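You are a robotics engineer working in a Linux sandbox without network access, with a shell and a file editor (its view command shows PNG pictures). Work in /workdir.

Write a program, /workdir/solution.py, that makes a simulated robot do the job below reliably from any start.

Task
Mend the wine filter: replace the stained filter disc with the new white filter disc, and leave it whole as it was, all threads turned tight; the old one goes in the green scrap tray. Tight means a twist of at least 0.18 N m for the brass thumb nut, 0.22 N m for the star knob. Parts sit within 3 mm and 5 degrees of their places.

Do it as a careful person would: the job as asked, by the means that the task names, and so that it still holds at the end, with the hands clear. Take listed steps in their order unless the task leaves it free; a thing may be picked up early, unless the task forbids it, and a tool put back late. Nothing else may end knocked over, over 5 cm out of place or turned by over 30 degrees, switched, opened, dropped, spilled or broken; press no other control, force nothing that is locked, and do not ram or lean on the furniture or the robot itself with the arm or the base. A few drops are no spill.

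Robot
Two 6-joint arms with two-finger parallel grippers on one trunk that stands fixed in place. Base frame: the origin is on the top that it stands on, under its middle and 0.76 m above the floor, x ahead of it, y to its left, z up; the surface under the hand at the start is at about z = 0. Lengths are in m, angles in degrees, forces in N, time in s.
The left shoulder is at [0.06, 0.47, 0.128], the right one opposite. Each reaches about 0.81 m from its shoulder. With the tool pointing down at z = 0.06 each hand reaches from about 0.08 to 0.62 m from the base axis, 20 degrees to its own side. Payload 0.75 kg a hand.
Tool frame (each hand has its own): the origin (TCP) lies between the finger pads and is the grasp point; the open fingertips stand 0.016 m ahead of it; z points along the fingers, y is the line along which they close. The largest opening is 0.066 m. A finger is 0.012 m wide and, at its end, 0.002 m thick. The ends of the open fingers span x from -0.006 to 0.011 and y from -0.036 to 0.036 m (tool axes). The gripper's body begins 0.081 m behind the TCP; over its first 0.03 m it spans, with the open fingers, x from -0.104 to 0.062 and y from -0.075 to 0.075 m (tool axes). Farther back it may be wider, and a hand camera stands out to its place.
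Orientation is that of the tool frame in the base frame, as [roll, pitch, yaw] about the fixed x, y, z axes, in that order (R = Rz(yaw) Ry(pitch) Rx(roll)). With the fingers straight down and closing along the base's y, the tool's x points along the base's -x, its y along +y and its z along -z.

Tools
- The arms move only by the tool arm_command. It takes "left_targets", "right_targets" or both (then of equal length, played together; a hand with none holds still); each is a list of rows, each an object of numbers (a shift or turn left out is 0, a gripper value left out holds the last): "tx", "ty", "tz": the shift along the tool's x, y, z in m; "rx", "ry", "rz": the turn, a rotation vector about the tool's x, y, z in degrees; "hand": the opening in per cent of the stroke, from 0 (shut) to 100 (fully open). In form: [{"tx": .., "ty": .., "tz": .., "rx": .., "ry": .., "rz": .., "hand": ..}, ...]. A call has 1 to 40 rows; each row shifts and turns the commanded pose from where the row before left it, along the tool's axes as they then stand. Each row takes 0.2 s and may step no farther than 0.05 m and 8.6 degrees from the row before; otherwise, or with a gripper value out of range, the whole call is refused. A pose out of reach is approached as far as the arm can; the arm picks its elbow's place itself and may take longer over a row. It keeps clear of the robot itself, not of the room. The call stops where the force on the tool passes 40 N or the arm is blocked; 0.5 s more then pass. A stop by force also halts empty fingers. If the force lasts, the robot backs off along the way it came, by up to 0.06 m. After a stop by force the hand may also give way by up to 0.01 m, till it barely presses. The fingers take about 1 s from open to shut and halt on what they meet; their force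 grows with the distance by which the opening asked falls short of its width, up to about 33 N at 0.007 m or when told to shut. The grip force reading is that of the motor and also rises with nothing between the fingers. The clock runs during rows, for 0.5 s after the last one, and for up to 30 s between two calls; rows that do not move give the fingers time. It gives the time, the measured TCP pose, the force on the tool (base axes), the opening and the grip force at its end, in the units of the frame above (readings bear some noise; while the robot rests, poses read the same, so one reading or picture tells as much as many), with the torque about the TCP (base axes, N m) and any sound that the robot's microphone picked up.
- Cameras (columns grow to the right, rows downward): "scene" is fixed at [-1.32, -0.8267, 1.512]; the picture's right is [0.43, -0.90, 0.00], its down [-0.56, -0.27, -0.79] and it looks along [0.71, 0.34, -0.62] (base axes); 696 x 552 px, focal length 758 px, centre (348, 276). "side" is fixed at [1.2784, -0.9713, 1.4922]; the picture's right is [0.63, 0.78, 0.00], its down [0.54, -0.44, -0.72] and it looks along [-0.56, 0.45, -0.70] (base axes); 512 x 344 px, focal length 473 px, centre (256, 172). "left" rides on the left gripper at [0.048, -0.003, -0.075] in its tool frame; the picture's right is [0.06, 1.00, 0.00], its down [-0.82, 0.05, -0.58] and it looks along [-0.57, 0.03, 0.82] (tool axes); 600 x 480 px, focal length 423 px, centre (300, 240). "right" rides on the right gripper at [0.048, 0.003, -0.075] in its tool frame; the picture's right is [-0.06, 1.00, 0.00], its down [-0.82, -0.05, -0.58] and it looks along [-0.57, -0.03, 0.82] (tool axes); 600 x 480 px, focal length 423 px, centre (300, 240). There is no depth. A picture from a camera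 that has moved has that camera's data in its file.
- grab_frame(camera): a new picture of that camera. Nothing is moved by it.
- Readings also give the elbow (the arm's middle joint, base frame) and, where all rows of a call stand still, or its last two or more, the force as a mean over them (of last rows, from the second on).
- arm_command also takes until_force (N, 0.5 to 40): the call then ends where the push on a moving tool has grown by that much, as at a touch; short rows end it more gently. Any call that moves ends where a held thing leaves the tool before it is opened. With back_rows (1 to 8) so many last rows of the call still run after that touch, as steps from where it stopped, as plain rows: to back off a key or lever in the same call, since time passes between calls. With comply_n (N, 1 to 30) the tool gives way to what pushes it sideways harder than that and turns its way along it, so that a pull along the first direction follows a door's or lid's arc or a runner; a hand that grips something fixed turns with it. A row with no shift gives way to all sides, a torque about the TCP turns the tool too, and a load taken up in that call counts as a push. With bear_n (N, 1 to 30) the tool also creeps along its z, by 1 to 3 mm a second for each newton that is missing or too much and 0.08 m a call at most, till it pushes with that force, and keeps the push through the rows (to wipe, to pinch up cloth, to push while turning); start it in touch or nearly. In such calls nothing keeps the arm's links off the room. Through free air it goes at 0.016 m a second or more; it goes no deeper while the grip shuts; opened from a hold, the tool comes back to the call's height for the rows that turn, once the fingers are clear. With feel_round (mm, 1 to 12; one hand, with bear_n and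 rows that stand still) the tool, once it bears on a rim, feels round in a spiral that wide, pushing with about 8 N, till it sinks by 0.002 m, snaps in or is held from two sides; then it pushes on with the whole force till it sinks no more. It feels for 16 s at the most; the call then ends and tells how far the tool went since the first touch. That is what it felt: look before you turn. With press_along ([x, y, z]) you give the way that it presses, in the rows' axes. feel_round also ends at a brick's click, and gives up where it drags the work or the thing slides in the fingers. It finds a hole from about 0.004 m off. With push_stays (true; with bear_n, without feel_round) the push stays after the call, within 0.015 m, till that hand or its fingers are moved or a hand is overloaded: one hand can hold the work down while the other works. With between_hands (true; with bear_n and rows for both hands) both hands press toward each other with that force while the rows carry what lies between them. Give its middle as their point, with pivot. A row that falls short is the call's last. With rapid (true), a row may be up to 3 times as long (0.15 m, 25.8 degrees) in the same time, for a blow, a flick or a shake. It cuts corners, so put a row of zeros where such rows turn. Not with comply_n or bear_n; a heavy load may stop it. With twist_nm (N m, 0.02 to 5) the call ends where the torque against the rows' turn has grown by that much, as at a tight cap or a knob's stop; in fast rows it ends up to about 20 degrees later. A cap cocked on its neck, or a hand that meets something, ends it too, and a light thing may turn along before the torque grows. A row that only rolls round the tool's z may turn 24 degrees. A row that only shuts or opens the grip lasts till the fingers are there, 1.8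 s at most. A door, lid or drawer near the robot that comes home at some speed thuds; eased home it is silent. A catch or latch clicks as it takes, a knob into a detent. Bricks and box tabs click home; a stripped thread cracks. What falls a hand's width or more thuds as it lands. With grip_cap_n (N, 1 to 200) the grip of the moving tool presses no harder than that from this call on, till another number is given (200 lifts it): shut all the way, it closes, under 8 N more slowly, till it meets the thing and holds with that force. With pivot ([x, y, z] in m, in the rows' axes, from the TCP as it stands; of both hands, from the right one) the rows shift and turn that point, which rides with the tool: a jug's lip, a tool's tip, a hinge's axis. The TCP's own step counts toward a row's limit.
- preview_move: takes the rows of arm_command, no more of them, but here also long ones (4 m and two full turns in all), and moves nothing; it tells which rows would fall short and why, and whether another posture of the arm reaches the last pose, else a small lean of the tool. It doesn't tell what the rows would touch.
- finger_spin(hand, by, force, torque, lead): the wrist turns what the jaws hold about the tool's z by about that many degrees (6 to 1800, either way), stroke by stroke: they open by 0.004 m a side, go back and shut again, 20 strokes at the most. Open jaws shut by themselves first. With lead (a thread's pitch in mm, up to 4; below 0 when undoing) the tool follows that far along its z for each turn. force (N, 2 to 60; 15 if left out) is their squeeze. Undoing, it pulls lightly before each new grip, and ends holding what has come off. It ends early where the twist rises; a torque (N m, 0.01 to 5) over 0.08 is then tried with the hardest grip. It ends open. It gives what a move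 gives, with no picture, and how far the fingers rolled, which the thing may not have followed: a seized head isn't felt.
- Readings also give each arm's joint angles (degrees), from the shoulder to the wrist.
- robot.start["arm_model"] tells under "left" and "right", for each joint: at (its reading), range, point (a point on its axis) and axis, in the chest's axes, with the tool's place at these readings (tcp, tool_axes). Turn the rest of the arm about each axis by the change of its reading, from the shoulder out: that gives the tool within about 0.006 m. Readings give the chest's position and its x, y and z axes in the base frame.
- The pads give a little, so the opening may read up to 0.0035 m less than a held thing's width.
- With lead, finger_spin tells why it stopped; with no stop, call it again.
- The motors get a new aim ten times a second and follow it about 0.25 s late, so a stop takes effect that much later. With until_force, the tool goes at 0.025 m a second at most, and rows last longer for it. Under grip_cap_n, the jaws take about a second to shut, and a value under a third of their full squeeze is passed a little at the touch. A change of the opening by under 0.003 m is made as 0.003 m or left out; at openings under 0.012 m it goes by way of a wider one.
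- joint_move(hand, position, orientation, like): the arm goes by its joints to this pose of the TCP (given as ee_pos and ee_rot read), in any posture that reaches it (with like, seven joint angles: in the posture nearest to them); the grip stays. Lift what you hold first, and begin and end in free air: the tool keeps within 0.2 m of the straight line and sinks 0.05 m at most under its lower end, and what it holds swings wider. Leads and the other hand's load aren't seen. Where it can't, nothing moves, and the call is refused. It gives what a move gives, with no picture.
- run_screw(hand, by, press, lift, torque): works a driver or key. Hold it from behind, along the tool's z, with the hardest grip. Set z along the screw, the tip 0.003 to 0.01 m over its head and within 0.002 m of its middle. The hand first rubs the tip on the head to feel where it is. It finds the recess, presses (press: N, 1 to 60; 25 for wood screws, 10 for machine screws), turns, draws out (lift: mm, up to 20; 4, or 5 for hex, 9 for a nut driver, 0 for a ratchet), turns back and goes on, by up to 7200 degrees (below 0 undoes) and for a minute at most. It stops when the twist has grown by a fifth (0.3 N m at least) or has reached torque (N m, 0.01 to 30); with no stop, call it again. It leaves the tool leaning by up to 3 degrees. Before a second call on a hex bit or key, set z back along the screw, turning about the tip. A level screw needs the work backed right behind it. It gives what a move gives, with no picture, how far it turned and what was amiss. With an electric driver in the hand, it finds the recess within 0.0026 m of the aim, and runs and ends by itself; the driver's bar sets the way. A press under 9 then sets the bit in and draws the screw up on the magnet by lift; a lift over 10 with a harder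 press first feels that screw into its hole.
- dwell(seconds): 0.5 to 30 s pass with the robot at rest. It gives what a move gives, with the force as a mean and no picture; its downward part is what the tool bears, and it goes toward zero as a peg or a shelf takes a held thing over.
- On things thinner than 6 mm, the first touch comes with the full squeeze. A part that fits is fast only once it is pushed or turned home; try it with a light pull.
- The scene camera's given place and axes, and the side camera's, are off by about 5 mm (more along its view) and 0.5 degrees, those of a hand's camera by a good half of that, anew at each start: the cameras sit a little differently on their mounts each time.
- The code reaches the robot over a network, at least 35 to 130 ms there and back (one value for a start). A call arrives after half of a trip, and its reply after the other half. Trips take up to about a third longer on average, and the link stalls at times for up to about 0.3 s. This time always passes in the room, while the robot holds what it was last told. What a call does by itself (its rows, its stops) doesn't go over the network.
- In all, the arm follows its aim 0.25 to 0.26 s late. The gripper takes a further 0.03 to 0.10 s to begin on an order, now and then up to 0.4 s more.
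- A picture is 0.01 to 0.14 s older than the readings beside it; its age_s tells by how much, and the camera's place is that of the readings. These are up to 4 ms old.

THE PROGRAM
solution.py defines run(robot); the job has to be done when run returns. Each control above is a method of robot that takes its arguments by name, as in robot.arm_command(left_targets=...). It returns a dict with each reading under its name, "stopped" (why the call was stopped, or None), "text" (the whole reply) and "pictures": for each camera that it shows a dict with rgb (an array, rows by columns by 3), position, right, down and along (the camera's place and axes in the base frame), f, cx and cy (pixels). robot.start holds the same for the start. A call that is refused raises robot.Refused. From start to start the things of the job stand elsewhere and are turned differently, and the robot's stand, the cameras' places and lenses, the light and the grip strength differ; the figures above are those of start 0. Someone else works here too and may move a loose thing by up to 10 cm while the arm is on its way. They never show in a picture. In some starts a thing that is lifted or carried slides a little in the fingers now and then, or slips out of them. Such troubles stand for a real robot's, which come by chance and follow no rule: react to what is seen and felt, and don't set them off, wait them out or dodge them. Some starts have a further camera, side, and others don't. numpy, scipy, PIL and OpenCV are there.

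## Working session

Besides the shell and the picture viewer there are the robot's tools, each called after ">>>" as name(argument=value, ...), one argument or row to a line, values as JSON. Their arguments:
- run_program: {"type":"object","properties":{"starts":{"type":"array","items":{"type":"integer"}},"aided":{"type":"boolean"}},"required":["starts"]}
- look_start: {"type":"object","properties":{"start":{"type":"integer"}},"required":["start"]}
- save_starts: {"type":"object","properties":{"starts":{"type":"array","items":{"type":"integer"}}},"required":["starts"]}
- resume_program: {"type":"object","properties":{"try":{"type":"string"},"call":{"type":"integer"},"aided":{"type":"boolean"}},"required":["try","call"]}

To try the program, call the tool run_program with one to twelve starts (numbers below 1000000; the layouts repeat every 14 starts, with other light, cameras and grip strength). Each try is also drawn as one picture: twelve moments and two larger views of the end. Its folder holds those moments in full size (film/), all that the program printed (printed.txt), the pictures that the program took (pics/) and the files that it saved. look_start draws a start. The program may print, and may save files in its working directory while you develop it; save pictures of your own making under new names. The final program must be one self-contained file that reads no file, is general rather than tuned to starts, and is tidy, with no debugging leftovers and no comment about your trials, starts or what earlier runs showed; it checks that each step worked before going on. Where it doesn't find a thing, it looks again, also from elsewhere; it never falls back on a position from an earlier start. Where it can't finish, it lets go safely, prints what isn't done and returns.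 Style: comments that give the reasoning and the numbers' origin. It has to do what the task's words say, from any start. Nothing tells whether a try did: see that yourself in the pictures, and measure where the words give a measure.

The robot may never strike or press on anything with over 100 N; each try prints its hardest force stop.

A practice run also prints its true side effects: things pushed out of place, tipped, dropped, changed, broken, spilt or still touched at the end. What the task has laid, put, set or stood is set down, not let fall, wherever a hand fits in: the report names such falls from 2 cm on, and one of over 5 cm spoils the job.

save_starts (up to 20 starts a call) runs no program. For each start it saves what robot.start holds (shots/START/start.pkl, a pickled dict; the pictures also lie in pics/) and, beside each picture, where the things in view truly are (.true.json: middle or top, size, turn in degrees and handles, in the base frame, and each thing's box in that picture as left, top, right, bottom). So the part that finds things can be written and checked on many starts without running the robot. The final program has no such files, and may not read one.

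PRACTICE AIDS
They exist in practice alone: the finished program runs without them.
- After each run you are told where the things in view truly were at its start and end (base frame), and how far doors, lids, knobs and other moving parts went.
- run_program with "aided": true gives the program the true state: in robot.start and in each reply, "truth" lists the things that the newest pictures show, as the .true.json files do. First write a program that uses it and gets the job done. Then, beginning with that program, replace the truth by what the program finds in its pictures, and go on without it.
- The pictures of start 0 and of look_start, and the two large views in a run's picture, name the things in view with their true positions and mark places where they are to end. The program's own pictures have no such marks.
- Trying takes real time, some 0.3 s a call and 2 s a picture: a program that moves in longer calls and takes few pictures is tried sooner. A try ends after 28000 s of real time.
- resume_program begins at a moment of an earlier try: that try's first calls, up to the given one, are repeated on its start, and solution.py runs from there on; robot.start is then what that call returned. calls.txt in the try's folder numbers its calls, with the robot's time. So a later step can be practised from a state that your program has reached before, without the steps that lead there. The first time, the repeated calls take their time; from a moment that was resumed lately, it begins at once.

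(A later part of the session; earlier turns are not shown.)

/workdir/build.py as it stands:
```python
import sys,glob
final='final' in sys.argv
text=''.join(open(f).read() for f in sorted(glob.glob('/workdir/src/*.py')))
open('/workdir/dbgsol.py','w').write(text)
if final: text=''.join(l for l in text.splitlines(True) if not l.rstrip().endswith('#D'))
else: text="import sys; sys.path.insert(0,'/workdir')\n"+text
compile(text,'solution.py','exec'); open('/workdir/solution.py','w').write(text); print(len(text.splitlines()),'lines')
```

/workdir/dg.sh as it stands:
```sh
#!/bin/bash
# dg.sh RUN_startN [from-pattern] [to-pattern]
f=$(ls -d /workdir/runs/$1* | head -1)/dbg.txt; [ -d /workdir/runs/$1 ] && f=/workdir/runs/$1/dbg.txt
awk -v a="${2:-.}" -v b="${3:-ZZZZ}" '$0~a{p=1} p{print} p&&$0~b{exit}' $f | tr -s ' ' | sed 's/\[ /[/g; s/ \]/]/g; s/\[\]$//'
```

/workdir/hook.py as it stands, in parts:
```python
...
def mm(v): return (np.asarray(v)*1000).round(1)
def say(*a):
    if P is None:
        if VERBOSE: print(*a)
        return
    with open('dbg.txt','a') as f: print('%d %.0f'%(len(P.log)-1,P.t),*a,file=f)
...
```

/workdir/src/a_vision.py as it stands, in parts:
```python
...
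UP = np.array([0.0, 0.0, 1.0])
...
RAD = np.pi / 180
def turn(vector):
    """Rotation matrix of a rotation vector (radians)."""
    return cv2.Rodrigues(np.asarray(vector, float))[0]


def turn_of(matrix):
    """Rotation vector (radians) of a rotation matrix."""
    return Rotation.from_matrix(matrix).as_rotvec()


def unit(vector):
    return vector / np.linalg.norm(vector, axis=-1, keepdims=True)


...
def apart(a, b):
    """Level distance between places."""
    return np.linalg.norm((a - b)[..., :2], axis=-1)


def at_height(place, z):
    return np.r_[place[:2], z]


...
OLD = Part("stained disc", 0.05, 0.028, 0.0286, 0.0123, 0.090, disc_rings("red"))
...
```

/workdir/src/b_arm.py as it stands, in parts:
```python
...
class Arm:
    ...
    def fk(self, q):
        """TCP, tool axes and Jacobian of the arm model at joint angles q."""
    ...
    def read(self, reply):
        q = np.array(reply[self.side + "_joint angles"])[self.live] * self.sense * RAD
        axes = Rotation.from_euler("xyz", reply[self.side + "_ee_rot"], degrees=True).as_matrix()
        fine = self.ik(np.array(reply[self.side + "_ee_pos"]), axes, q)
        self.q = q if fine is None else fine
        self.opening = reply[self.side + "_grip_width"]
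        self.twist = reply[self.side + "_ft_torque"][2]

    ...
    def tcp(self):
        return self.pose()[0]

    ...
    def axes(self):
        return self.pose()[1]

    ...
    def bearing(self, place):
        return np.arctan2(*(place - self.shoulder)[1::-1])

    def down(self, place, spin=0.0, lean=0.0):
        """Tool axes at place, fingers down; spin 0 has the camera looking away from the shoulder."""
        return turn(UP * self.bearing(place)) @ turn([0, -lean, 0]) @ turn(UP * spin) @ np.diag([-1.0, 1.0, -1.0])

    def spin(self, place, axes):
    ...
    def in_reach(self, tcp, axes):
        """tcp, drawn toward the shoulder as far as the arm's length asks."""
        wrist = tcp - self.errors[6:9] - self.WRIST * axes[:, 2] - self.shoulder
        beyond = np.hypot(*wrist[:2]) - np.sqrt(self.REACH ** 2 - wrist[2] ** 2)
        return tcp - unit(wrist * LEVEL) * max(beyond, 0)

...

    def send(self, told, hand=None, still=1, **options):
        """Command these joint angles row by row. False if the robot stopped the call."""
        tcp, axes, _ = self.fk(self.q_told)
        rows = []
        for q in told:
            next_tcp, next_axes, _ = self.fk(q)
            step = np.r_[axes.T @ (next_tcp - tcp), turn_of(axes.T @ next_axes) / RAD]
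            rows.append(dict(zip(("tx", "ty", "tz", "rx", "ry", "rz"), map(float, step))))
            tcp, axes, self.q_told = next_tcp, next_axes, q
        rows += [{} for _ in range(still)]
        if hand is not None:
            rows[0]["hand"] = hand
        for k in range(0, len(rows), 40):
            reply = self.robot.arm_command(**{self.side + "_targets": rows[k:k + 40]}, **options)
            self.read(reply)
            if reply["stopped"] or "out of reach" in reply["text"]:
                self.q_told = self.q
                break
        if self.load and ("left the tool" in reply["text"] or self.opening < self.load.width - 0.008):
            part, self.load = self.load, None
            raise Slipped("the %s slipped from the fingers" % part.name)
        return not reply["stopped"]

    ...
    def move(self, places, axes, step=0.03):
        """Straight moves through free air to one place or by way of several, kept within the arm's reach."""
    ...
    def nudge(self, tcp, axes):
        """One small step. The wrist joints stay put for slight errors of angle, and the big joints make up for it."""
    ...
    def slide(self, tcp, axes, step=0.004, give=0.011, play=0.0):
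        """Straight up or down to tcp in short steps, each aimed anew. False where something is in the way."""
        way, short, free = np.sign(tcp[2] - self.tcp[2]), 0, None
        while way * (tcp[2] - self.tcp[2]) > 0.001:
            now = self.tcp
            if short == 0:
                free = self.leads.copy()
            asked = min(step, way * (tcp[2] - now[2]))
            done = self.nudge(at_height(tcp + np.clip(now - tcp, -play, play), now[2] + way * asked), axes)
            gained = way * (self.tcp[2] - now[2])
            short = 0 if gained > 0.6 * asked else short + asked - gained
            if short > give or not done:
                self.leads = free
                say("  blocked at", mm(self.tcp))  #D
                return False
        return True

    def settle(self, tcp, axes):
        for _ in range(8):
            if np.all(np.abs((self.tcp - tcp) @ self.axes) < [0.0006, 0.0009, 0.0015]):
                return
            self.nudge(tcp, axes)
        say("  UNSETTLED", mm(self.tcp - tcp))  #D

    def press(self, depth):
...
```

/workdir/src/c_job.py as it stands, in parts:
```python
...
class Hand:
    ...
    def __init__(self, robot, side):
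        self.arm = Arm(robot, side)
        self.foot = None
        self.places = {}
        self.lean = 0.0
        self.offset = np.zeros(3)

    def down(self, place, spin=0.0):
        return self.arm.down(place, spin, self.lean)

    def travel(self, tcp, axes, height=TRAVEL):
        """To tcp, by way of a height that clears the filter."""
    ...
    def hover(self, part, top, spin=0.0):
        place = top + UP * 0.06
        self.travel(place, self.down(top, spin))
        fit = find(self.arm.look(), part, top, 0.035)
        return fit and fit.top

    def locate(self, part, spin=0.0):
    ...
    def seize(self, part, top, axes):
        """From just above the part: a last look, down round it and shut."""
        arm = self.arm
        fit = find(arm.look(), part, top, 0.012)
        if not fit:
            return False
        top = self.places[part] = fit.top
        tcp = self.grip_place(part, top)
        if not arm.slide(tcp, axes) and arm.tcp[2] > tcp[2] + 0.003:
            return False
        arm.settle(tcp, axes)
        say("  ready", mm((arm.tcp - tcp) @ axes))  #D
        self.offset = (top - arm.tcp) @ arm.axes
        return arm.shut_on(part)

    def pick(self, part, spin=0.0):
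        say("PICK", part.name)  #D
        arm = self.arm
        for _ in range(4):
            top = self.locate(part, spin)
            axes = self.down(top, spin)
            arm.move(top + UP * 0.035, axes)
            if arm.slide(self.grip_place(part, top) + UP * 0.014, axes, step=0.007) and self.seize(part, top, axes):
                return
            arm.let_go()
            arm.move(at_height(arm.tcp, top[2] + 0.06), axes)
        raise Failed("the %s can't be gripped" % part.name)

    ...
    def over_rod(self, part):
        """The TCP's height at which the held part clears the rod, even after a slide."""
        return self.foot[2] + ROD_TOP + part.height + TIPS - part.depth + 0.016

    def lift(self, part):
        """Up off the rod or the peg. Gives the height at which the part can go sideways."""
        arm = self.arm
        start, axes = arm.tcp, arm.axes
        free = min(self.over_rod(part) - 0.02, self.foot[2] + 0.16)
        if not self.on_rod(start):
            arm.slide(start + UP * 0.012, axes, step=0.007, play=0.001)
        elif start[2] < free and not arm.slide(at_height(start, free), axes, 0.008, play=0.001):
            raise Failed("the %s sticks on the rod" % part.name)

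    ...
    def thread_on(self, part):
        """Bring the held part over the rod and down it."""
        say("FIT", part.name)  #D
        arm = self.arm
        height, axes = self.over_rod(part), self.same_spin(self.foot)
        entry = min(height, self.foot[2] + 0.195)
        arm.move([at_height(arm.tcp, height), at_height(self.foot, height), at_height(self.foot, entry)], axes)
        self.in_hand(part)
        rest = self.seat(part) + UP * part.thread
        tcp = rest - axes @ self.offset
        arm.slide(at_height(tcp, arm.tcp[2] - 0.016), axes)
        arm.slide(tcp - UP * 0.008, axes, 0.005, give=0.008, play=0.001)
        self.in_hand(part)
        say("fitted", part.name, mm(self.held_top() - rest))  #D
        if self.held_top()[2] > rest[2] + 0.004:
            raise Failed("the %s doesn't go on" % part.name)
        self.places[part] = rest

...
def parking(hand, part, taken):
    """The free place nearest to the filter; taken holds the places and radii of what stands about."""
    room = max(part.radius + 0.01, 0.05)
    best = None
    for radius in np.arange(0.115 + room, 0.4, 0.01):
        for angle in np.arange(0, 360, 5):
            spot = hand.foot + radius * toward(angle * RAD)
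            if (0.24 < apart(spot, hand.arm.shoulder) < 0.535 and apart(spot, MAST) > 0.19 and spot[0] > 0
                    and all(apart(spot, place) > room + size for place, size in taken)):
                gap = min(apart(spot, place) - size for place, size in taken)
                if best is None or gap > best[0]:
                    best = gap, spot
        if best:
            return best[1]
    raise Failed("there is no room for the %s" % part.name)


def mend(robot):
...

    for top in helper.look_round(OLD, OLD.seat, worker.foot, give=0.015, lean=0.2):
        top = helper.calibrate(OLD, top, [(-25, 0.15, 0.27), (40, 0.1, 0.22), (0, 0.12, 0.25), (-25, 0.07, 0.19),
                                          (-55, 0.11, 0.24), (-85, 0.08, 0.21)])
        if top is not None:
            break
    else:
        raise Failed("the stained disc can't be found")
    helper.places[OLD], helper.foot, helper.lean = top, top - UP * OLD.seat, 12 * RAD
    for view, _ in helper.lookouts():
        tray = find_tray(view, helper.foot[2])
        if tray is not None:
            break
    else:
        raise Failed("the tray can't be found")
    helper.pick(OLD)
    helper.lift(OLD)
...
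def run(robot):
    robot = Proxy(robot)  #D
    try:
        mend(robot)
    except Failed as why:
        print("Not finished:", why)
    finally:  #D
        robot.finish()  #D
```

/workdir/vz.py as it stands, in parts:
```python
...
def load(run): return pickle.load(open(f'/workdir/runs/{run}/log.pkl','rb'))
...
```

>>> run_program(
  starts=[3,0],
  aided=true,
)

```text
start 3: the program crashed; ended at 779 s after 582 calls; force stops 0; side effects: none; picture: runs/025_start3/film.png
truly, at the start (base frame, m): white filter disc middle [0.245, -0.007, 0.048], turned -90.0 degrees; white filter disc middle [0.27, 0.208, 0.028], turned -90.0 degrees; filter dome middle [0.245, -0.007, 0.078], turned -90.0 degrees; brass thumb nut middle [0.245, -0.007, 0.097], turned -90.0 degrees; star knob middle [0.245, -0.007, 0.14], turned -90.0 degrees; stained filter disc middle [0.245, -0.007, 0.076], turned -90.0 degrees; green scrap tray top [0.27, -0.274, 0.004], turned -91.0 degrees; wine filter base middle [0.245, -0.007, 0.067], turned -90.0 degrees; scrap tray middle [0.27, -0.274, 0.014], turned -91.0 degrees; disc board middle [0.27, 0.208, 0.015], turned -90.0 degrees; wine filter leaflet middle [0.553, -0.396, 0.133], turned -90.0 degrees; glass middle [0.584, 0.134, 0.045], turned -176.0 degrees; water carafe middle [0.61, 0.278, 0.105], turned 180.0 degrees
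truly, at the end (base frame, m): white filter disc middle [0.246, -0.007, 0.048], turned -90.0 degrees; white filter disc middle [0.245, -0.006, 0.076], turned -108.0 degrees; filter dome middle [0.433, -0.04, 0.063], turned -142.0 degrees; brass thumb nut middle [0.245, -0.007, 0.097], turned 25.0 degrees; star knob middle [0.116, 0.178, 0.014], turned 28.0 degrees; stained filter disc middle [0.275, -0.266, 0.018], turned -115.0 degrees; green scrap tray top [0.27, -0.274, 0.004], turned -91.0 degrees; wine filter base middle [0.245, -0.007, 0.067], turned -90.0 degrees; disc board middle [0.272, 0.207, 0.015], turned -90.0 degrees; glass middle [0.584, 0.134, 0.045], turned -176.0 degrees; water carafe middle [0.61, 0.278, 0.105], turned 180.0 degrees; scrap tray middle [0.27, -0.274, 0.014], turned -91.0 degrees; wine filter leaflet middle [0.553, -0.396, 0.133], turned -90.0 degrees
Traceback (most recent call last):
  File "solution.py", line 905, in run
    mend(robot)
    ~~~~^^^^^^^
  File "solution.py", line 890, in mend
    worker.pick(part, spin)
    ~~~~~~~~~~~^^^^^^^^^^^^
  File "solution.py", line 691, in pick
    top = self.locate(part, spin)
  File "solution.py", line 654, in locate
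    top = self.hover(part, self.places[part], spin)
  File "solution.py", line 649, in hover
    self.travel(place, self.down(top, spin))
    ~~~~~~~~~~~^^^^^^^^^^^^^^^^^^^^^^^^^^^^^
  File "solution.py", line 598, in travel
    arm.move([at_height(tcp, height), tcp] if tcp[2] < height - 0.01 else tcp, axes)
    ~~~~~~~~^^^^^^^^^^^^^^^^^^^^^^^^^^^^^^^^^^^^^^^^^^^^^^^^^^^^^^^^^^^^^^^^^^^^^^^^
  File "solution.py", line 504, in move
    if not self.follow(path[1:-1]):
           ~~~~~~~~~~~^^^^^^^^^^^^
  File "solution.py", line 477, in follow
    if not self.send(told):
           ~~~~~~~~~^^^^^^
  File "solution.py", line 449, in send
    reply = self.robot.arm_command(**{self.side + "_targets": rows[k:k + 40]}, **options)
  File "/workdir/hook.py", line 22, in call
    r = getattr(s._r, name)(**kw); q=dict(r); s.t=r.get('t',s.t)
Refused: row 5 steps farther than a row can; nothing moved

start 0: the program ran to its end; ended at 485 s after 342 calls; force stops 0; side effects: filter disc old is still touched; picture: runs/025_start0/film.png
truly, at the start (base frame, m): white filter disc middle [0.145, 0.043, 0.048], turned -90.0 degrees; white filter disc middle [0.17, 0.258, 0.028], turned -90.0 degrees; filter dome middle [0.145, 0.043, 0.078], turned -90.0 degrees; brass thumb nut middle [0.145, 0.043, 0.097], turned -90.0 degrees; star knob middle [0.145, 0.043, 0.14], turned -90.0 degrees; stained filter disc middle [0.145, 0.043, 0.076], turned -90.0 degrees; green scrap tray top [0.22, -0.211, 0.004], turned -92.0 degrees; wine filter leaflet middle [0.45, -0.38, 0.133], turned -88.0 degrees; glass middle [0.465, 0.227, 0.045], turned -171.0 degrees; disc board middle [0.17, 0.258, 0.015], turned -90.0 degrees; water carafe middle [0.51, 0.328,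 0.105], turned 180.0 degrees; wine filter base middle [0.145, 0.043, 0.067], turned -90.0 degrees; scrap tray middle [0.22, -0.211, 0.014], turned -92.0 degrees; orange middle [0.42, 0.513, 0.038], turned -177.0 degrees; fruit bowl middle [0.455, 0.503, 0.036], turned -180.0 degrees; apple middle [0.492, 0.504, 0.037], turned -179.0 degrees
truly, at the end (base frame, m): white filter disc middle [0.144, 0.044, 0.048], turned -92.0 degrees; white filter disc middle [0.17, 0.258, 0.028], turned -90.0 degrees; filter dome middle [0.333, 0.011, 0.048], turned -73.0 degrees; brass thumb nut middle [0.305, 0.156, 0.008], turned 56.0 degrees; star knob middle [0.019, 0.193, 0.014], turned 14.0 degrees; stained filter disc middle [0.143, 0.044, 0.085], turned -92.0 degrees; green scrap tray top [0.22, -0.211, 0.004], turned -92.0 degrees; wine filter base middle [0.143, 0.045, 0.067], turned -92.0 degrees; disc board middle [0.17, 0.258, 0.015], turned -90.0 degrees; scrap tray middle [0.22, -0.211, 0.014], turned -92.0 degrees; orange middle [0.42, 0.513, 0.038], turned -177.0 degrees; fruit bowl middle [0.455, 0.503, 0.036], turned -180.0 degrees; water carafe middle [0.51, 0.328, 0.105], turned 180.0 degrees; apple middle [0.492, 0.504, 0.037], turned -179.0 degrees; glass middle [0.465, 0.227, 0.045], turned -171.0 degrees
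Not finished: the stained disc sticks on the rod
```

```bash
cd /workdir; ./dg.sh 025_start3 'PUT thumb' | grep -v nudge | cut -c1-200 | tail -n +14 | head -230
```

```text
308 420 # lookouts nut (435, 219, 8) t0 y75.0
308 420 find stained disc [227.8 -1.2 100.2] d [74.1 -63. 10.2] share 0.73 [1.1 1.1]
309 423 r move [241.6 -150.6 270.] miss [4.5 0.1 -2.9] [-0.1 -0. -0.4]
310 423 # calibrate stained disc 
310 423 find stained disc [245.3 13.1 94.] d [17.5 14.3 -6.2] share 0.64 [1. -3.2]
310 423 cal [246.6 1.4 83.7] 0.0 [0.9 0.6 0.2 -2.4 1.5 0.1]
311 425 roll -84 q6 -48.6 lead -0.39 [246. -153.3 266.] T 0.09 0.066
312 426 r move [158.6 -46.1 220.] miss [-0.8 3.5 -0.7] [-0.1 -0. 0.2]
313 426 # calibrate stained disc 
313 426 find stained disc [239.9 -8.7 82.6] d [-6.7 -10.1 -1.1] share 0.61 [0.3 0.1]
313 426 cal [236.7 2. 83.6] 0.4 [1. 1.7 -1.2 -2.9 1.3 5.1]
314 429 r move [194.6 -110.4 250.] miss [-1.1 -1.5 -0.7] [-0.3 0.2 -0.3]
315 429 # calibrate stained disc 
315 429 find stained disc [237.5 3.5 83.7] d [0.8 1.5 0.1] share 0.63 [-0.2 -0.1]
315 429 cal [236.8 0.6 84.] 0.8 [1.1 1. -0.7 -2.9 1.4 4.7]
316 432 r move [242.2 -69.1 190.] miss [1.4 0.1 -0.1] [-0.1 -0.3 0.2]
317 432 # calibrate stained disc 
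317 432 find stained disc [237.1 -2.1 85.7] d [0.3 -2.8 1.7] share 0.62 [-0.4 0.5]
317 432 cal [237.6 -1. 87.8] 0.7 [1. 0.7 -1.7 -2.8 2.9 4.1]
318 434 r move [299.5 -92. 240.] miss [-0.9 -1.7 0.5] [0. 0.3 -0.2]
319 434 # calibrate stained disc 
319 434 find stained disc [237.2 -2.4 87.8] d [-0.4 -1.4 -0.1] share 0.61 [-0.3 0.1]
319 434 cal [237.5 -1.8 86.7] 1.1 [1. 0.4 -0.6 -2.7 2. 4.]
320 437 r move [309.6 -36.6 210.] miss [-0.5 0.1 0.9] [-0.1 0.2 -0.]
321 437 # calibrate stained disc 
321 437 find stained disc [237.1 -3.3 87.4] d [-0.4 -1.5 0.7] share 0.69 [-0.1 0.3]
321 437 cal [237.4 -2.6 87.1] 1.2 [0.9 0.1 0. -2.7 1.7 4.1]
322 439 r move [309.3 -36.6 320.] miss [-21.7 -35.9 -4.1] [-0.1 -0. -0.2]
323 441 roll -94 q6 -3.4 lead -0.38 [286.4 -74.1 322.1] T 0.15 0.066
324 443 r move [203.3 -265.2 320.] miss [-1.3 -1.3 1.1] [0.1 -0.3 0.4]
325 443 # lookouts 
325 443 tray [265.5 -267.8] [155.3 156.2]
325 443 PICK stained disc
326 446 r move [237.4 -2.6 147.1] miss [1.6 2.8 4.1] [0.8 -0.3 0.3]
327 446 # hover stained disc 
327 446 find stained disc [238.2 -4.5 89.3] d [0.7 -1.8 2.3] share 0.76 [0. -0.]
328 447 r move [238.2 -4.5 124.3] miss [0.7 1.5 1.5] [0.1 0.1 0.1]
332 450 # seize stained disc 
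332 450 find stained disc [238.3 -5. 89.6] d [0.1 -0.5 0.3] share 0.63 [-0. -0.]
340 458 ready [-0.3 -0.8 -0.3]
341 460 grip 0.0288 [239.1 -5.5 94.8]
351 469 PUT stained disc [265.5 -267.8 1.1]
352 473 r move [265.5 -267.8 72.8] miss [0.6 -1.5 0.3] [0.4 -0.3 -0.2]
353 473 # in_hand stained disc white (246, -7, 48) t0 y-90.0; stained (273, -271, 54) t1 y-114.0
353 473 find stained disc [266.5 -268.9 67.9] d [1.1 -0. -1.1] share 0.92 [-0.4 -0.4]
353 473 held stained disc [0.6 0. 5.2] slid [-0.5 -0.8 1.2] [-11.8 0.2] share 0.92 0.0287
354 474 r move [265.2 -268.2 48.2] miss [-0.1 -0.1 1.1] [0.1 -0.3 0.]
358 478 blocked at [267.9 -266.1 37.2]
358 478 down at [2.8 2.2 3.]
361 481 r move [268.3 -265.6 89.1] miss [0.4 0. 5.7] [0.7 -1. -0.3]
362 481 # mend thumb nut stained (275, -266, 18) t0 y-115.0
363 484 r move [268.8 -265.6 320.] miss [-1.7 -0.5 0.1] [0.1 0.1 0.1]
364 486 r move [276.6 -431.8 320.] miss [0.3 0.6 2.2] [0.2 0.1 0.5]
364 486 PICK new disc
365 490 l move [264.1 204.4 103.] miss [-3.3 -1. -1.3] [-0.4 -0. -0.5]
366 490 # hover new disc 
366 490 find new disc [264. 204.4 42.4] d [-0.1 -0. -0.6] share 0.95 [0. 0.]
367 491 l move [264. 204.4 77.4] miss [-0.5 -0.1 0.2] [0.1 0.1 -0.2]
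371 494 # seize new disc 
371 494 find new disc [263.9 204.3 42.5] d [-0. -0.1 0.1] share 0.89 [0. 0.]
375 498 ready [-0.5 0.6 -0.1]
376 499 grip 0.0286 [264.6 204.2 46.4]
378 501 FIT new disc
379 505 l move [238.9 -10.4 182.7] miss [2.2 0.9 -2.8] [-0. -0. 0.7]
380 505 # in_hand new disc white (247, -6, 162) t0 y-107.0; disc board (272, 207, 15) t0 y-90.0
380 505 find new disc [241. -8.9 176.2] d [0.6 0.4 0.1] share 0.77 [0.2 0.1]
380 505 held new disc [0.6 0.2 3.7] slid [0.1 0.7 -0.1] [-0.1 0.2] share 0.77 0.0286
397 521 blocked at [239.6 -10.7 94.2]
398 521 # in_hand new disc white (246, -7, 76) t0 y-107.0
398 521 find new disc [239.5 -10.2 90.5] d [-0. -0.1 0.] share 0.72 [0.1 -0.]
398 521 held new disc [0.6 0.1 3.7] slid [-0.1 -0.1 -0.] [-0.4 0.1] share 0.72 0.0286
398 521 fitted new disc [0.5 0.2 -0.5]
401 525 l move [238.9 -10.4 151.] miss [0.7 -0.3 6.1] [-0.4 -0.2 -0.]
402 526 l move [238.9 -10.4 151.] miss [0.6 -0.3 0.4] [-0. -0. 0.]
403 526 # hover new disc white (246, -7, 48) t0 y-90.0; white (245, -6, 76) t0 y-107.0
403 526 find new disc [239.4 -9.9 90.7] d [0.5 0.4 -0.2] share 0.84 [-0. 0.]
403 526 SEATED new disc [0.5 0.4 -0.2]
403 526 PICK thumb nut
404 527 l move [239.5 -10.7 200.] miss [0.7 -0.2 1.1] [0.3 -0.1 0.]
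405 529 roll 155 q6 158.4 lead 0.08 [240.5 -10.9 201.5] T -0.12 0.0656
406 533 l move [428.9 215.4 76.] miss [-0.9 1.5 0.9] [-0.4 -0.3 0.]
407 533 # hover thumb nut 
407 533 find thumb nut [428.7 215.7 14.6] d [-0.1 0.3 -1.4] share 0.79 [-0. 0.]
408 534 l move [428.7 215.7 49.6] miss [0.4 0.5 0.4] [-0.1 -0.2 0.]
412 537 # seize thumb nut 
412 537 find thumb nut [428.8 215.2 14.8] d [0.1 -0.4 0.2] share 0.75 [0. -0.]
419 544 ready [-0.6 0.6 0.6]
420 545 grip 0.0286 [427.1 216. 16.5]
422 547 FIT thumb nut
423 552 l move [238.9 -10.4 168.8] miss [0.7 0.3 -3.] [0.5 0.1 0.]
424 552 # in_hand thumb nut nut (246, -6, 157) t0 y40.0
424 552 find thumb nut [239.3 -10.4 164.9] d [-0.9 0.3 1.3] share 0.80 [-2.1 -0.8]
424 552 held thumb nut [0.4 0.3 0.9] slid [-0.2 0.9 -1.3] [0.5 2.1] share 0.80 0.0286
436 563 blocked at [239. -10.6 117.1]
437 563 # in_hand thumb nut nut (245, -7, 108) t0 y40.0
437 563 find thumb nut [239.2 -11.5 116.7] d [0.5 -0.6 0.4] share 0.71 [1. 0.4]
437 563 held thumb nut [0.9 -0.3 0.5] slid [0.5 -0.6 -0.4] [-0.1 -1.1] share 0.71 0.0286
437 563 fitted thumb nut [0.2 -1.1 0.2]
439 570 roll -324 q6 -164.6 lead -0.46 [238.7 -10.4 115.2] T 0.12 0.0286
442 573 blocked at [238.8 -10.2 115.6]
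445 579 roll 330 q6 164.7 lead 0.29 [239.4 -9.4 116.6] T -0.1 0.0656
447 580 # seize thumb nut nut (245, -7, 106) t0 y77.0
447 580 find thumb nut [239. -11.1 114.9] d [0.1 -0.7 -0.] share 0.60 [0. 0.]
452 585 ready [0.6 -0.1 1.3]
453 586 grip 0.0286 [238.9 -10.8 114.9]
455 593 roll -330 q6 -164.7 lead -0.41 [239.2 -10.7 112.7] T 0.15 0.0286
458 600 roll 330 q6 165.0 lead 0.17 [239.6 -10.2 112.3] T -0.12 0.0656
460 600 # seize thumb nut nut (245, -7, 105) t0 y107.0
460 600 find thumb nut [238.7 -10.8 112.6] d [-0.2 0.3 -0.6] share 0.68 [-0. 0.]
464 604 ready [0.2 0. 0.2]
465 606 grip 0.0286 [238.9 -11.1 115.4]
467 612 roll -330 q6 -164.7 lead -0.48 [239. -10.8 112.7] T 0.13 0.0286
470 619 roll 330 q6 164.7 lead 0.25 [239.2 -10. 113.2] T -0.12 0.0656
472 620 # seize thumb nut nut (245, -7, 103) t0 y137.0
472 620 find thumb nut [239.1 -11. 111.5] d [0.3 -0.2 0.5] share 0.63 [0. 0.]
479 626 ready [-0.4 -0.3 -0.8]
480 628 grip 0.0286 [238.9 -9.8 113.7]
482 635 roll -330 q6 -164.7 lead -0.55 [238.5 -10. 111.] T 0.12 0.0286
485 641 roll 329 q6 164.3 lead 0.33 [238.2 -7.8 109.3] T -0.1 0.0656
487 642 # seize thumb nut nut (245, -7, 102) t0 y168.0
487 642 find thumb nut [239. -10.8 109.5] d [-0.1 0.2 -0.4] share 0.68 [-0. 0.]
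488 643 ready [-0.4 -0.3 -0.7]
489 644 grip 0.0287 [239. -10.2 111.4]
491 652 roll -330 q6 -164.3 lead -0.60 [238.5 -10.2 109.6] T 0.21 0.0287
494 658 roll 329 q6 164.8 lead 0.27 [239.1 -8.5 111.2] T -0.15 0.0658
496 659 # seize thumb nut nut (245, -7, 100) t0 y-161.0
496 659 find thumb nut [238.9 -10.8 107.4] d [-0.1 -0. -0.4] share 0.69 [-0. 0.]
499 662 ready [-0.2 -0.2 0.5]
500 664 grip 0.0287 [239. -10.3 110.6]
502 666 roll -15 q6 150.6 lead -0.54 [239. -10.3 110.4] T 0.13 0.0287
503 667 roll -15 q6 135.5 lead -0.45 [239.1 -10.4 110.3] T 0.16 0.0287
504 669 roll -15 q6 120.6 lead -0.55 [239.2 -10.4 110.2] T 0.16 0.0287
505 670 roll -15 q6 105.7 lead -0.59 [239.2 -10.5 110.2] T 0.15 0.0287
506 671 roll -15 q6 90.8 lead -0.77 [239.3 -10.6 110.1] T 0.13 0.0287
507 673 roll -15 q6 75.7 lead -0.58 [239.3 -10.7 110.] T 0.12 0.0287
508 674 roll -15 q6 60.8 lead -0.77 [239.3 -10.8 109.9] T 0.12 0.0287
509 676 roll -15 q6 45.5 lead -0.42 [239.2 -10.9 109.8] T 0.15 0.0287
510 677 roll -15 q6 30.7 lead -0.62 [239.1 -10.9 109.7] T 0.15 0.0287
511 678 roll -15 q6 15.8 lead -0.72 [239. -11. 109.6] T 0.12 0.0287
512 680 roll -15 q6 0.6 lead -0.51 [238.9 -11. 109.5] T 0.15 0.0287
513 681 roll -15 q6 -14.7 lead -0.17 [238.8 -11. 109.4] T 0.14 0.0287
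514 682 roll -15 q6 -29.4 lead -0.50 [238.7 -11. 109.3] T 0.13 0.0287
515 684 roll -15 q6 -44.2 lead -0.68 [238.6 -11. 109.2] T 0.18 0.0287
516 685 roll -15 q6 -59.3 lead -0.64 [238.7 -10.9 109.] T 0.15 0.0287
517 686 roll -15 q6 -74.4 lead -0.55 [238.6 -10.8 108.9] T 0.14 0.0287
518 688 roll -15 q6 -89.6 lead -0.37 [238.6 -10.7 108.8] T 0.14 0.0287
519 689 roll -15 q6 -104.3 lead -0.66 [238.5 -10.6 108.7] T 0.16 0.0287
520 690 roll -15 q6 -119.2 lead -0.71 [238.6 -10.5 108.6] T 0.14 0.0287
521 692 roll -15 q6 -134.3 lead -0.63 [238.4 -10.4 108.7] T 0.15 0.0287
522 693 roll -15 q6 -149.4 lead -0.49 [238.5 -10.3 108.6] T 0.15 0.0286
523 694 roll -15 q6 -164.0 lead -0.88 [238.6 -10.3 108.5] T 0.1 0.0286
526 701 roll 329 q6 165.2 lead -0.12 [238.9 -8.9 108.1] T -0.05 0.0656
528 702 # seize thumb nut nut (245, -7, 98) t0 y-132.0
528 702 find thumb nut [238.8 -10.5 105.9] d [-0. 0.3 0.] share 0.67 [-0. 0.]
530 704 ready [-0.6 0.7 -0.6]
531 705 grip 0.0287 [239. -9.7 110.3]
533 707 roll -15 q6 151.1 lead -0.95 [239.2 -9.7 110.1] T 0.13 0.0287
534 709 roll -15 q6 135.7 lead -0.53 [239.4 -9.8 110.] T 0.13 0.0287
535 710 roll -15 q6 120.9 lead -0.74 [239.5 -10.1 109.7] T 0.11 0.0287
536 712 roll -15 q6 105.6 lead -0.51 [239.6 -10.3 109.7] T 0.12 0.0287
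537 713 roll -15 q6 91.1 lead -0.93 [239.7 -10.5 109.6] T 0.13 0.0287
538 714 roll -15 q6 75.7 lead -0.57 [239.7 -10.7 109.4] T 0.14 0.0287
539 716 roll -15 q6 60.7 lead -0.54 [239.7 -10.9 109.3] T 0.1 0.0287
540 717 roll -15 q6 45.9 lead -0.77 [239.6 -11.1 109.2] T 0.12 0.0287
541 718 roll -15 q6 30.8 lead -0.71 [239.3 -11.1 109.1] T 0.18 0.0287
542 720 roll -15 q6 15.7 lead -0.59 [239.2 -11.2 109.] T 0.11 0.0287
543 721 roll -15 q6 0.8 lead -0.72 [239. -11.3 108.9] T 0.15 0.0287
544 722 roll -15 q6 -14.0 lead -0.86 [238.8 -11.4 108.8] T 0.17 0.0287
545 724 roll -15 q6 -29.2 lead -0.63 [238.9 -11.2 108.8] T 0.25 0.0287
546 725 roll -4 q6 -32.8 lead -1.03 [238.8 -11.1 108.8] T 0.32 0.0287
547 725 # screw_on thumb nut white (245, -6, 76) t0 y-108.0; nut (245, -7, 97) t0 y30.0
548 726 roll -4 q6 -36.8 lead -1.07 [238.8 -11. 108.7] T 0.39 0.0287
549 726 # screw_on thumb nut white (246, -7, 48) t0 y-90.0; nut (245, -7, 97) t0 y27.0
550 728 roll -4 q6 -40.7 lead -1.19 [238.8 -10.7 108.5] T 0.5 0.0288
551 728 # screw_on thumb nut nut (245, -7, 97) t0 y25.0
551 728 TIGHT 0.5 [0.12, 0.15, 0.13, 0.12, 0.21]
554 731 l move [238.8 -10.5 166.] miss [0.9 0.6 3.3] [0. -0.3 0.]
555 734 l move [238.8 -10.5 166.] miss [-0.3 -0.6 -0.1] [0.1 -0.1 0.1]
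556 734 # hover thumb nut 
556 734 find thumb nut [238.9 -10.3 105.2] d [0.1 0.2 -0.8] share 0.75 [-0. -0.]
556 734 SEATED thumb nut [0.1 0.2 -0.8]
556 734 PICK dome
557 735 l move [238.5 -11.1 200.] miss [-0.6 1.5 -0.5] [0.2 0.1 0.2]
558 738 l move [409.9 67.8 157.] miss [1. 2.8 -0.8] [0.1 0. 0.5]
559 738 # hover dome dome (414, 6, 49) t1 y-74.0
559 738 find dome [417.6 48.6 103.6] d [7.7 -19.2 6.6] share 0.31 [-0. 0.]
560 740 l move [410.9 70.5 320.] miss [-49. 55. 0.2] [-0.2 -0.2 0.2]
561 741 l move [300.8 126. 320.] miss [1.4 -0. 2.4] [-0.5 -0.6 0.4]
562 741 # lookouts dome (414, -9, 48) t0 y-75.0
562 741 find dome [408.5 -12.5 97.1] d [38.9 -40.1 0.1] share 0.82 [0. -0.]
563 744 l move [408.5 -12.5 157.1] miss [-19.5 30.3 3.9] [-0.4 -0.3 0.1]
564 744 # hover dome 
564 744 find dome [408.7 -13.2 97.5] d [0.2 -0.7 0.4] share 0.96 [0. -0.]
565 746 l move [408.7 -13.2 132.5] miss [-16.1 22.3 -0.3] [0.1 0.1 0.1]
567 748 # seize dome 
567 748 find dome [408.6 -13.3 97.3] d [-0.1 -0.1 -0.2] share 0.97 [0. -0.]
575 772 UNSETTLED [-12. 19.3 -14.4]
575 772 ready [22.7 1.6 14.4]
576 774 grip 0.0 [396.1 2.6 89.5]
579 778 l move [395.8 3.3 157.5] miss [-10.4 15.3 -8.1] [1.8 1.3 0.3]
580 779 l move [385.4 18.6 200.] miss [-15.3 20.4 -3.8] [1. 0.7 -0.]
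580 779 # end dome (433, -40, 63) t90 y-142.0
```

```bash
cd /workdir; ./dg.sh 025_start0 'PUT thumb' | tail -n +22 | cut -c1-200 | head -70
```

```text
313 451 find stained disc [140.7 54.8 90.3] d [-0.3 -1.2 0.6] share 0.67 [-0.8 -1.1]
313 451 cal [138. 50.6 87.4] 0.0 [-0.1 0.3 0.1 0.3 0.8 0.]
314 453 r move [157.9 -16.6 190.] miss [0.4 -1.9 -0.8] [-0.2 -0.1 0.3]
315 453 # calibrate stained disc 
315 453 find stained disc [139.3 48.7 90.1] d [1.3 -1.8 2.7] share 0.72 [-0.1 0.1]
315 453 cal [139.9 51.1 90.] 0.6 [-0.1 0.8 -1.2 0.3 1.5 -0.6]
316 455 r move [219.4 -24.9 240.] miss [-0.9 0.9 -0.4] [0.1 -0.1 -0.1]
317 455 # calibrate stained disc 
317 455 find stained disc [139.9 49.7 89.3] d [0. -1.4 -0.7] share 0.71 [-0.1 0.2]
317 455 cal [140. 49.8 90.] 0.8 [-0.2 -0.1 0.2 0.5 0.9 -0.9]
318 458 r move [217.7 30.8 210.] miss [1.3 -0.4 -1.2] [-0.1 -0. 0.1]
319 458 # calibrate stained disc 
319 458 find stained disc [140.3 49.2 91.2] d [0.3 -0.6 1.2] share 0.78 [0.1 0.]
319 458 cal [140. 49.5 90.4] 1.1 [-0.2 -0.1 0.3 0.5 0.8 -0.9]
320 460 r move [218.9 30.5 320.] miss [-23.5 -66. -5.5] [-1.1 0.3 0.4]
321 462 roll -94 q6 1.3 lead -0.30 [194.9 -37.5 318.2] T 0.12 0.066
322 464 r move [203.5 -265.3 320.] miss [0.5 -0.9 3.3] [0.1 -0.1 -0.1]
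323 464 # lookouts 
323 464 tray [215.9 -204.3] [155.7 154.5]
323 464 PICK stained disc
324 468 r move [140. 49.5 150.4] miss [-1.3 2.5 1.] [-0.2 0.2 -0.1]
325 468 # hover stained disc 
325 468 find stained disc [140.3 48.1 92.2] d [0.3 -1.4 1.8] share 0.74 [0. -0.]
326 470 r move [140.3 48.1 127.2] miss [-0. 0. -2.9] [-0.2 -0. 0.1]
327 471 nudge [140.3 48.1 117.3] [0.9 -0.6 -1.7] [-0.3 0. 0.2]
328 472 nudge [140.3 48.1 109.9] [0.6 -0.6 -3.] [-0.1 -0. 0.3]
329 472 # seize stained disc 
329 472 find stained disc [140.5 47.3 93.7] d [0.3 -0.8 1.5] share 0.72 [0. 0.]
330 473 nudge [140.5 47.3 102.9] [0.6 -0.2 -0.3] [0.1 -0. 0.3]
331 474 nudge [140.5 47.3 98.6] [0.1 -0.1 0.1] [-0. -0. 0.3]
332 475 nudge [140.5 47.3 97.4] [-0.2 -1.3 -0.7] [-0.2 -0. 0.3]
333 476 nudge [140.5 47.3 97.4] [0.3 3.6 4.2] [0.7 -0.3 0.2]
334 477 nudge [140.5 47.3 97.4] [-0.4 0.2 -1.5] [0.2 -0.3 0.3]
335 478 nudge [140.5 47.3 97.4] [-0.5 -0.2 1.6] [-0.2 -0.2 0.2]
336 479 nudge [140.5 47.3 97.4] [-0.2 1.2 0.7] [0.3 -0.3 0.2]
337 480 nudge [140.5 47.3 97.4] [-0. -0.3 -1.4] [-0. -0.2 0.2]
337 480 ready [0.6 -0. 1.3]
338 482 grip 0.0288 [140.5 46.1 96.7]
339 483 nudge [140.5 46.1 104.7] [-0. -0.4 -4.] [-0.4 0.2 0.1]
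340 484 nudge [140.5 45.7 108.7] [0.1 0.1 -6.7] [-0.4 0.2 0.]
341 485 nudge [140.6 45.8 110.] [-0.3 0.2 -4.] [-0.5 0.2 0.]
341 485 blocked at [140.3 46. 106.]
341 485 # end white (144, 44, 48) t0 y-92.0; white (170, 258, 28) t0 y-90.0; stained (143, 44, 85) t1 y-92.0
```

```bash
cd /workdir; python3 - <<'E'
import pickle
log=pickle.load(open('runs/025_start3/log.pkl','rb'))
for i in (551,559):
    for t in log[i][2]['truth']:
        if 'nut' in t['name'] or 'dome' in t['name']: print(i,t)
print(log[550][2]['text'])
E
cat runs/019*/printed.txt | tail -5; ls runs/025_start3; cat pv.py; cat off.py
```

```text
551 {'name': 'filter dome', 'centre': [0.416, 0.072, 0.048], 'size': [0.126, 0.126, 0.096], 'yaw': -69.0, 'tilt': 0, 'foot_top_z': [0.0, 0.096]}
551 {'name': 'brass thumb nut', 'centre': [0.245, -0.007, 0.097], 'size': [0.03, 0.03, 0.015], 'yaw': 25.0, 'tilt': 0, 'foot_top_z': [0.09, 0.105]}
559 {'name': 'filter dome', 'centre': [0.414, 0.006, 0.049], 'size': [0.126, 0.126, 0.096], 'yaw': -74.0, 'tilt': 1, 'foot_top_z': [-0.001, 0.099]}
559 {'name': 'brass thumb nut', 'centre': [0.245, -0.007, 0.097], 'size': [0.03, 0.03, 0.015], 'yaw': 25.0, 'tilt': 0, 'foot_top_z': [0.09, 0.105]}
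t: 727.9
left_ee_pos: [0.2398, -0.0133, 0.1093]
left_ee_rot: [179.7, 3.0, 70.7]
left_force: [1.3, -6.3, 11.9]
left_mean force: [1.15, -6.93, 11.52]
left_ft_torque: [0.3, 0.12, 0.5]
left_grip_width: 0.0288
left_finger_force: 32.6
left_joint angles: [68.9, 32.1, 0.0, 65.9, 1.7, 79.5, -40.6]
left_elbow: [0.1349, 0.2738, 0.35]
right_ee_pos: [0.2834, -0.4297, 0.3244]
right_ee_rot: [177.1, 1.9, -173.7]
right_force: [-0.1, 0.7, 0.5]
right_mean force: [0.08, 0.42, 0.04]
right_ft_torque: [-0.01, 0.0, 0.02]
right_grip_width: 0.0658
right_finger_force: 0.1
right_joint angles: [7.7, -23.4, 0.0, 94.6, 2.9, 106.8, 2.2]
right_elbow: [-0.0041, -0.4789, 0.427]
left joints allow a turn about the tool's z of: [130.0, -210.0]
chest position: [-0.0001, -0.0, 0.1278]
chest axes: [[1.0, 0.0, 0.0001], [0.0, 1.0, 0.0], [-0.0001, 0.0, 1.0]]
head pan, tilt: [-11.3, 60.9]
    reply = self.follow(self.path_to(tcp, axes, step), **options)
                        ~~~~~~~~~~~~^^^^^^^^^^^^^^^^^
  File "/workdir/core_a.py", line 211, in path_to
    raise Failed("out of reach")
core_a.Failed: out of reach
calls.txt
dbg.txt
film
film.png
log.pkl
pics
printed.txt
solution.py
views.pkl
# pv.py COLS RUN:START:n1,n2,tagpart ...   -> v/a.png
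from off import *
ims=[]
for a in sys.argv[2:]:
    run,start,keys=a.split(':'); R=Run(int(run),start or None)
    for v in R.views:
        if any((k==str(v[2]) if k.isdigit() else k in v[0]) for k in keys.split(',')):
            im=R.rgb(v[2],v[1]).copy(); cv2.putText(im,'%s %s %d'%(start,v[0],v[2]),(5,25),0,0.8,(255,0,0),2); ims.append(im)
sheet(ims,int(sys.argv[1]))
import glob,pickle,sys
from dbgsol import *
import hook
from PIL import Image
class Run:
    def __init__(s,run,start=None):
        s.dir=d=sorted(glob.glob('/workdir/runs/%03d_start%s'%(run,'*' if start is None else start)))[0]
        s.log,s.views=pickle.load(open(d+'/log.pkl','rb')),pickle.load(open(d+'/views.pkl','rb'))
        class R: start=s.log[0][2]
        s.arms={k:Arm(R,k) for k in ('left','right')}
    def rgb(s,n,side): return np.array(Image.open('%s/pics/%03d_%s.png'%(s.dir,n+1,side)).convert('RGB'))
    def view(s,n):
        tag,side,i,q,err,op=[v for v in s.views if v[2]==n][0][:6]; a=s.arms[side]; a.q,a.errors,a.opening=q,err,op
        pic=dict(s.log[i][2]['pictures'][side]); pic['rgb']=s.rgb(i,side); v=a.view_of(pic); v.tool=a.pose(); v.truth=s.log[i][2].get('truth'); v.tag=tag; v.arm=a
        return v
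def crop(v,c,half=110,scale=3,rings=(),axes=np.eye(3),gain=1.0,img=None):
    u=np.round(v.project(np.array(c))).astype(int); M=np.float32([[scale,0,-(u[0]-half)*scale],[0,scale,-(u[1]-half)*scale]])
    im=cv2.warpAffine(np.clip((v.raw if img is None else img)*float(gain),0,255).astype(np.uint8),M,(2*half*scale,)*2,flags=cv2.INTER_CUBIC)
    for r in rings:
        P=c+r.points@axes.T
        if r.half: P=P[r.half*((v.place-P)*(r.outward@axes.T)).sum(1)>0]
        for p in v.project(P): cv2.circle(im,tuple(np.round((p-u+half)*scale).astype(int)),1,(255,0,0) if r.coarse else (0,255,0),-1)
    return im
def sheet(ims,c,name='a',width=1400):
    ims=list(ims)
    while len(ims)%c: ims.append(ims[0]*0)
    im=np.vstack([np.hstack(ims[i:i+c]) for i in range(0,len(ims),c)]); s=min(1,width/im.shape[1])
    Image.fromarray(cv2.resize(im,None,fx=s,fy=s,interpolation=cv2.INTER_AREA)).save('/workdir/v/%s.png'%name)
```

```bash
cd /workdir; cp -r src old/src_025; python3 - <<'E'
p='src/a_vision.py'; s=open(p).read()
s=s.replace('''def unit(vector):''','''def between(a, b):
    """The least rotation that takes the direction a to the direction b."""
    across = np.cross(a, b)
    return turn(across / max(np.linalg.norm(across), 1e-9) * angle_between(a, b))


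def angle_between(a, b):
    return np.arctan2(np.linalg.norm(np.cross(a, b)), a @ b)


def unit(vector):''')
open(p,'w').write(s)

p='src/b_arm.py'; s=open(p).read()
s=s.replace('''    def down(self, place, spin=0.0, lean=0.0):
        """Tool axes at place, fingers down; spin 0 has the camera looking away from the shoulder."""
        return turn(UP * self.bearing(place)) @ turn([0, -lean, 0]) @ turn(UP * spin) @ np.diag([-1.0, 1.0, -1.0])
''','''    def down(self, place, spin=0.0):
        """Tool axes at place, fingers down; spin 0 has the camera looking away from the shoulder."""
        return turn(UP * (self.bearing(place) + spin)) @ np.diag([-1.0, 1.0, -1.0])
''')
s=s.replace('''        tcp, axes, _ = self.fk(self.q_told)
        rows = []
        for q in told:
            next_tcp, next_axes, _ = self.fk(q)
            step = np.r_[axes.T @ (next_tcp - tcp), turn_of(axes.T @ next_axes) / RAD]
            rows.append(dict(zip(("tx", "ty", "tz", "rx", "ry", "rz"), map(float, step))))
            tcp, axes, self.q_told = next_tcp, next_axes, q
        rows += [{} for _ in range(still)]
''','''        rows = []
        for q in told:
            rows += self.rows_between(self.q_told, q)
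            self.q_told = q
        rows += [{} for _ in range(still)]
''')
s=s.replace('''    def send(self, told''','''    def rows_between(self, q, next_q):
        """The row from q to next_q, halved till it is within a row's limits (0.05 m, 8.6 degrees, 24 of roll alone)."""
        (tcp, axes, _), (next_tcp, next_axes, _) = self.fk(q), self.fk(next_q)
        shift, turning = axes.T @ (next_tcp - tcp), turn_of(axes.T @ next_axes) / RAD
        if np.linalg.norm(shift) > 0.048 or np.linalg.norm(turning) > (8.4 if np.any(q[:5] != next_q[:5]) else 23):
            return self.rows_between(q, (q + next_q) / 2) + self.rows_between((q + next_q) / 2, next_q)
        return [dict(zip(("tx", "ty", "tz", "rx", "ry", "rz"), map(float, np.r_[shift, turning])))]

    def send(self, told''')
s=s.replace('''        for _ in range(8):
            if np.all(np.abs((self.tcp - tcp) @ self.axes) < [0.0006, 0.0009, 0.0015]):
                return
            self.nudge(tcp, axes)
        say("  UNSETTLED", mm(self.tcp - tcp))  #D
''','''        near = np.array([0.0006, 0.0009, 0.0015])
        for attempt in range(10):
            if np.all(np.abs((self.tcp - tcp) @ self.axes) < near * max(1, attempt / 5)):
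                return True
            self.nudge(tcp, axes)
        say("  UNSETTLED", mm(self.tcp - tcp))  #D
        return False
''')
s=s.replace("short = 0 if gained > 0.6 * asked else short + asked - gained","short = 0 if gained > min(0.6 * asked, 0.003) else short + asked - gained")
open(p,'w').write(s)

p='src/c_job.py'; s=open(p).read()
s=s.replace('''        self.lean = 0.0
''','''        self.hold = -UP
''')
s=s.replace('''        return self.arm.down(place, spin, self.lean)
''','''        return self.arm.down(place, spin) @ between(self.hold, -UP)

    def lean_for(self, tcp):
        """Lean the fingers outward by as much as the arm needs to reach tcp."""
        for lean in np.arange(0, 41, 4) * RAD:
            self.hold = -np.array([np.sin(lean), 0, np.cos(lean)])
            if apart(self.arm.in_reach(tcp, self.down(tcp)), tcp) == 0:
                break
        return lean
''')
s=s.replace('''        place = top + UP * 0.06
        self.travel(place, self.down(top, spin))
''','''        place = top + UP * 0.06
        if self.lean_for(at_height(top, self.over_rod(part)) if part is OLD else top + UP * 0.03):
            spin = 0.0
        self.travel(place, self.down(top, spin))
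''')
s=s.replace('''        arm.settle(tcp, axes)
''','''        if not arm.settle(tcp, axes):
            return False
''')
s=s.replace('''            axes = self.down(top, spin)
            arm.move(top + UP * 0.035, axes)
''','''            axes = self.down(top, 0.0 if self.lean_for(at_height(top, self.over_rod(part)) if part is OLD else top + UP * 0.03) else spin)
            self.travel(top + UP * 0.035, axes)
''')
s=s.replace("arm.slide(at_height(start, free), axes, 0.008, play=0.001)","arm.slide(at_height(start, free), axes, 0.012, give=0.025, play=0.001)")
s=s.replace('''        arm.slide(tcp - UP * 0.008, axes, 0.005, give=0.008, play=0.001)
''','''        if arm.tcp[2] < tcp[2] + 0.02 or arm.slide(tcp + UP * 0.014, axes, 0.008, give=0.009, play=0.001):
            arm.slide(tcp - UP * 0.008, axes, 0.005, give=0.008, play=0.001)
''')
s=s.replace("0.24 < apart(spot, hand.arm.shoulder) < 0.535","0.24 < apart(spot, hand.arm.shoulder) < 0.48")
s=s.replace("helper.places[OLD], helper.foot, helper.lean = top, top - UP * OLD.seat, 12 * RAD","helper.places[OLD], helper.foot = top, top - UP * OLD.seat")
s=s.replace('''    except Failed as why:
        print("Not finished:", why)
''','''    except Failed as why:
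        print("Not finished:", why)
        say("FAILED", why)  #D
        robot.dwell(seconds=2)  #D
''')
open(p,'w').write(s)
E
python3 build.py
```

```text
940 lines
```

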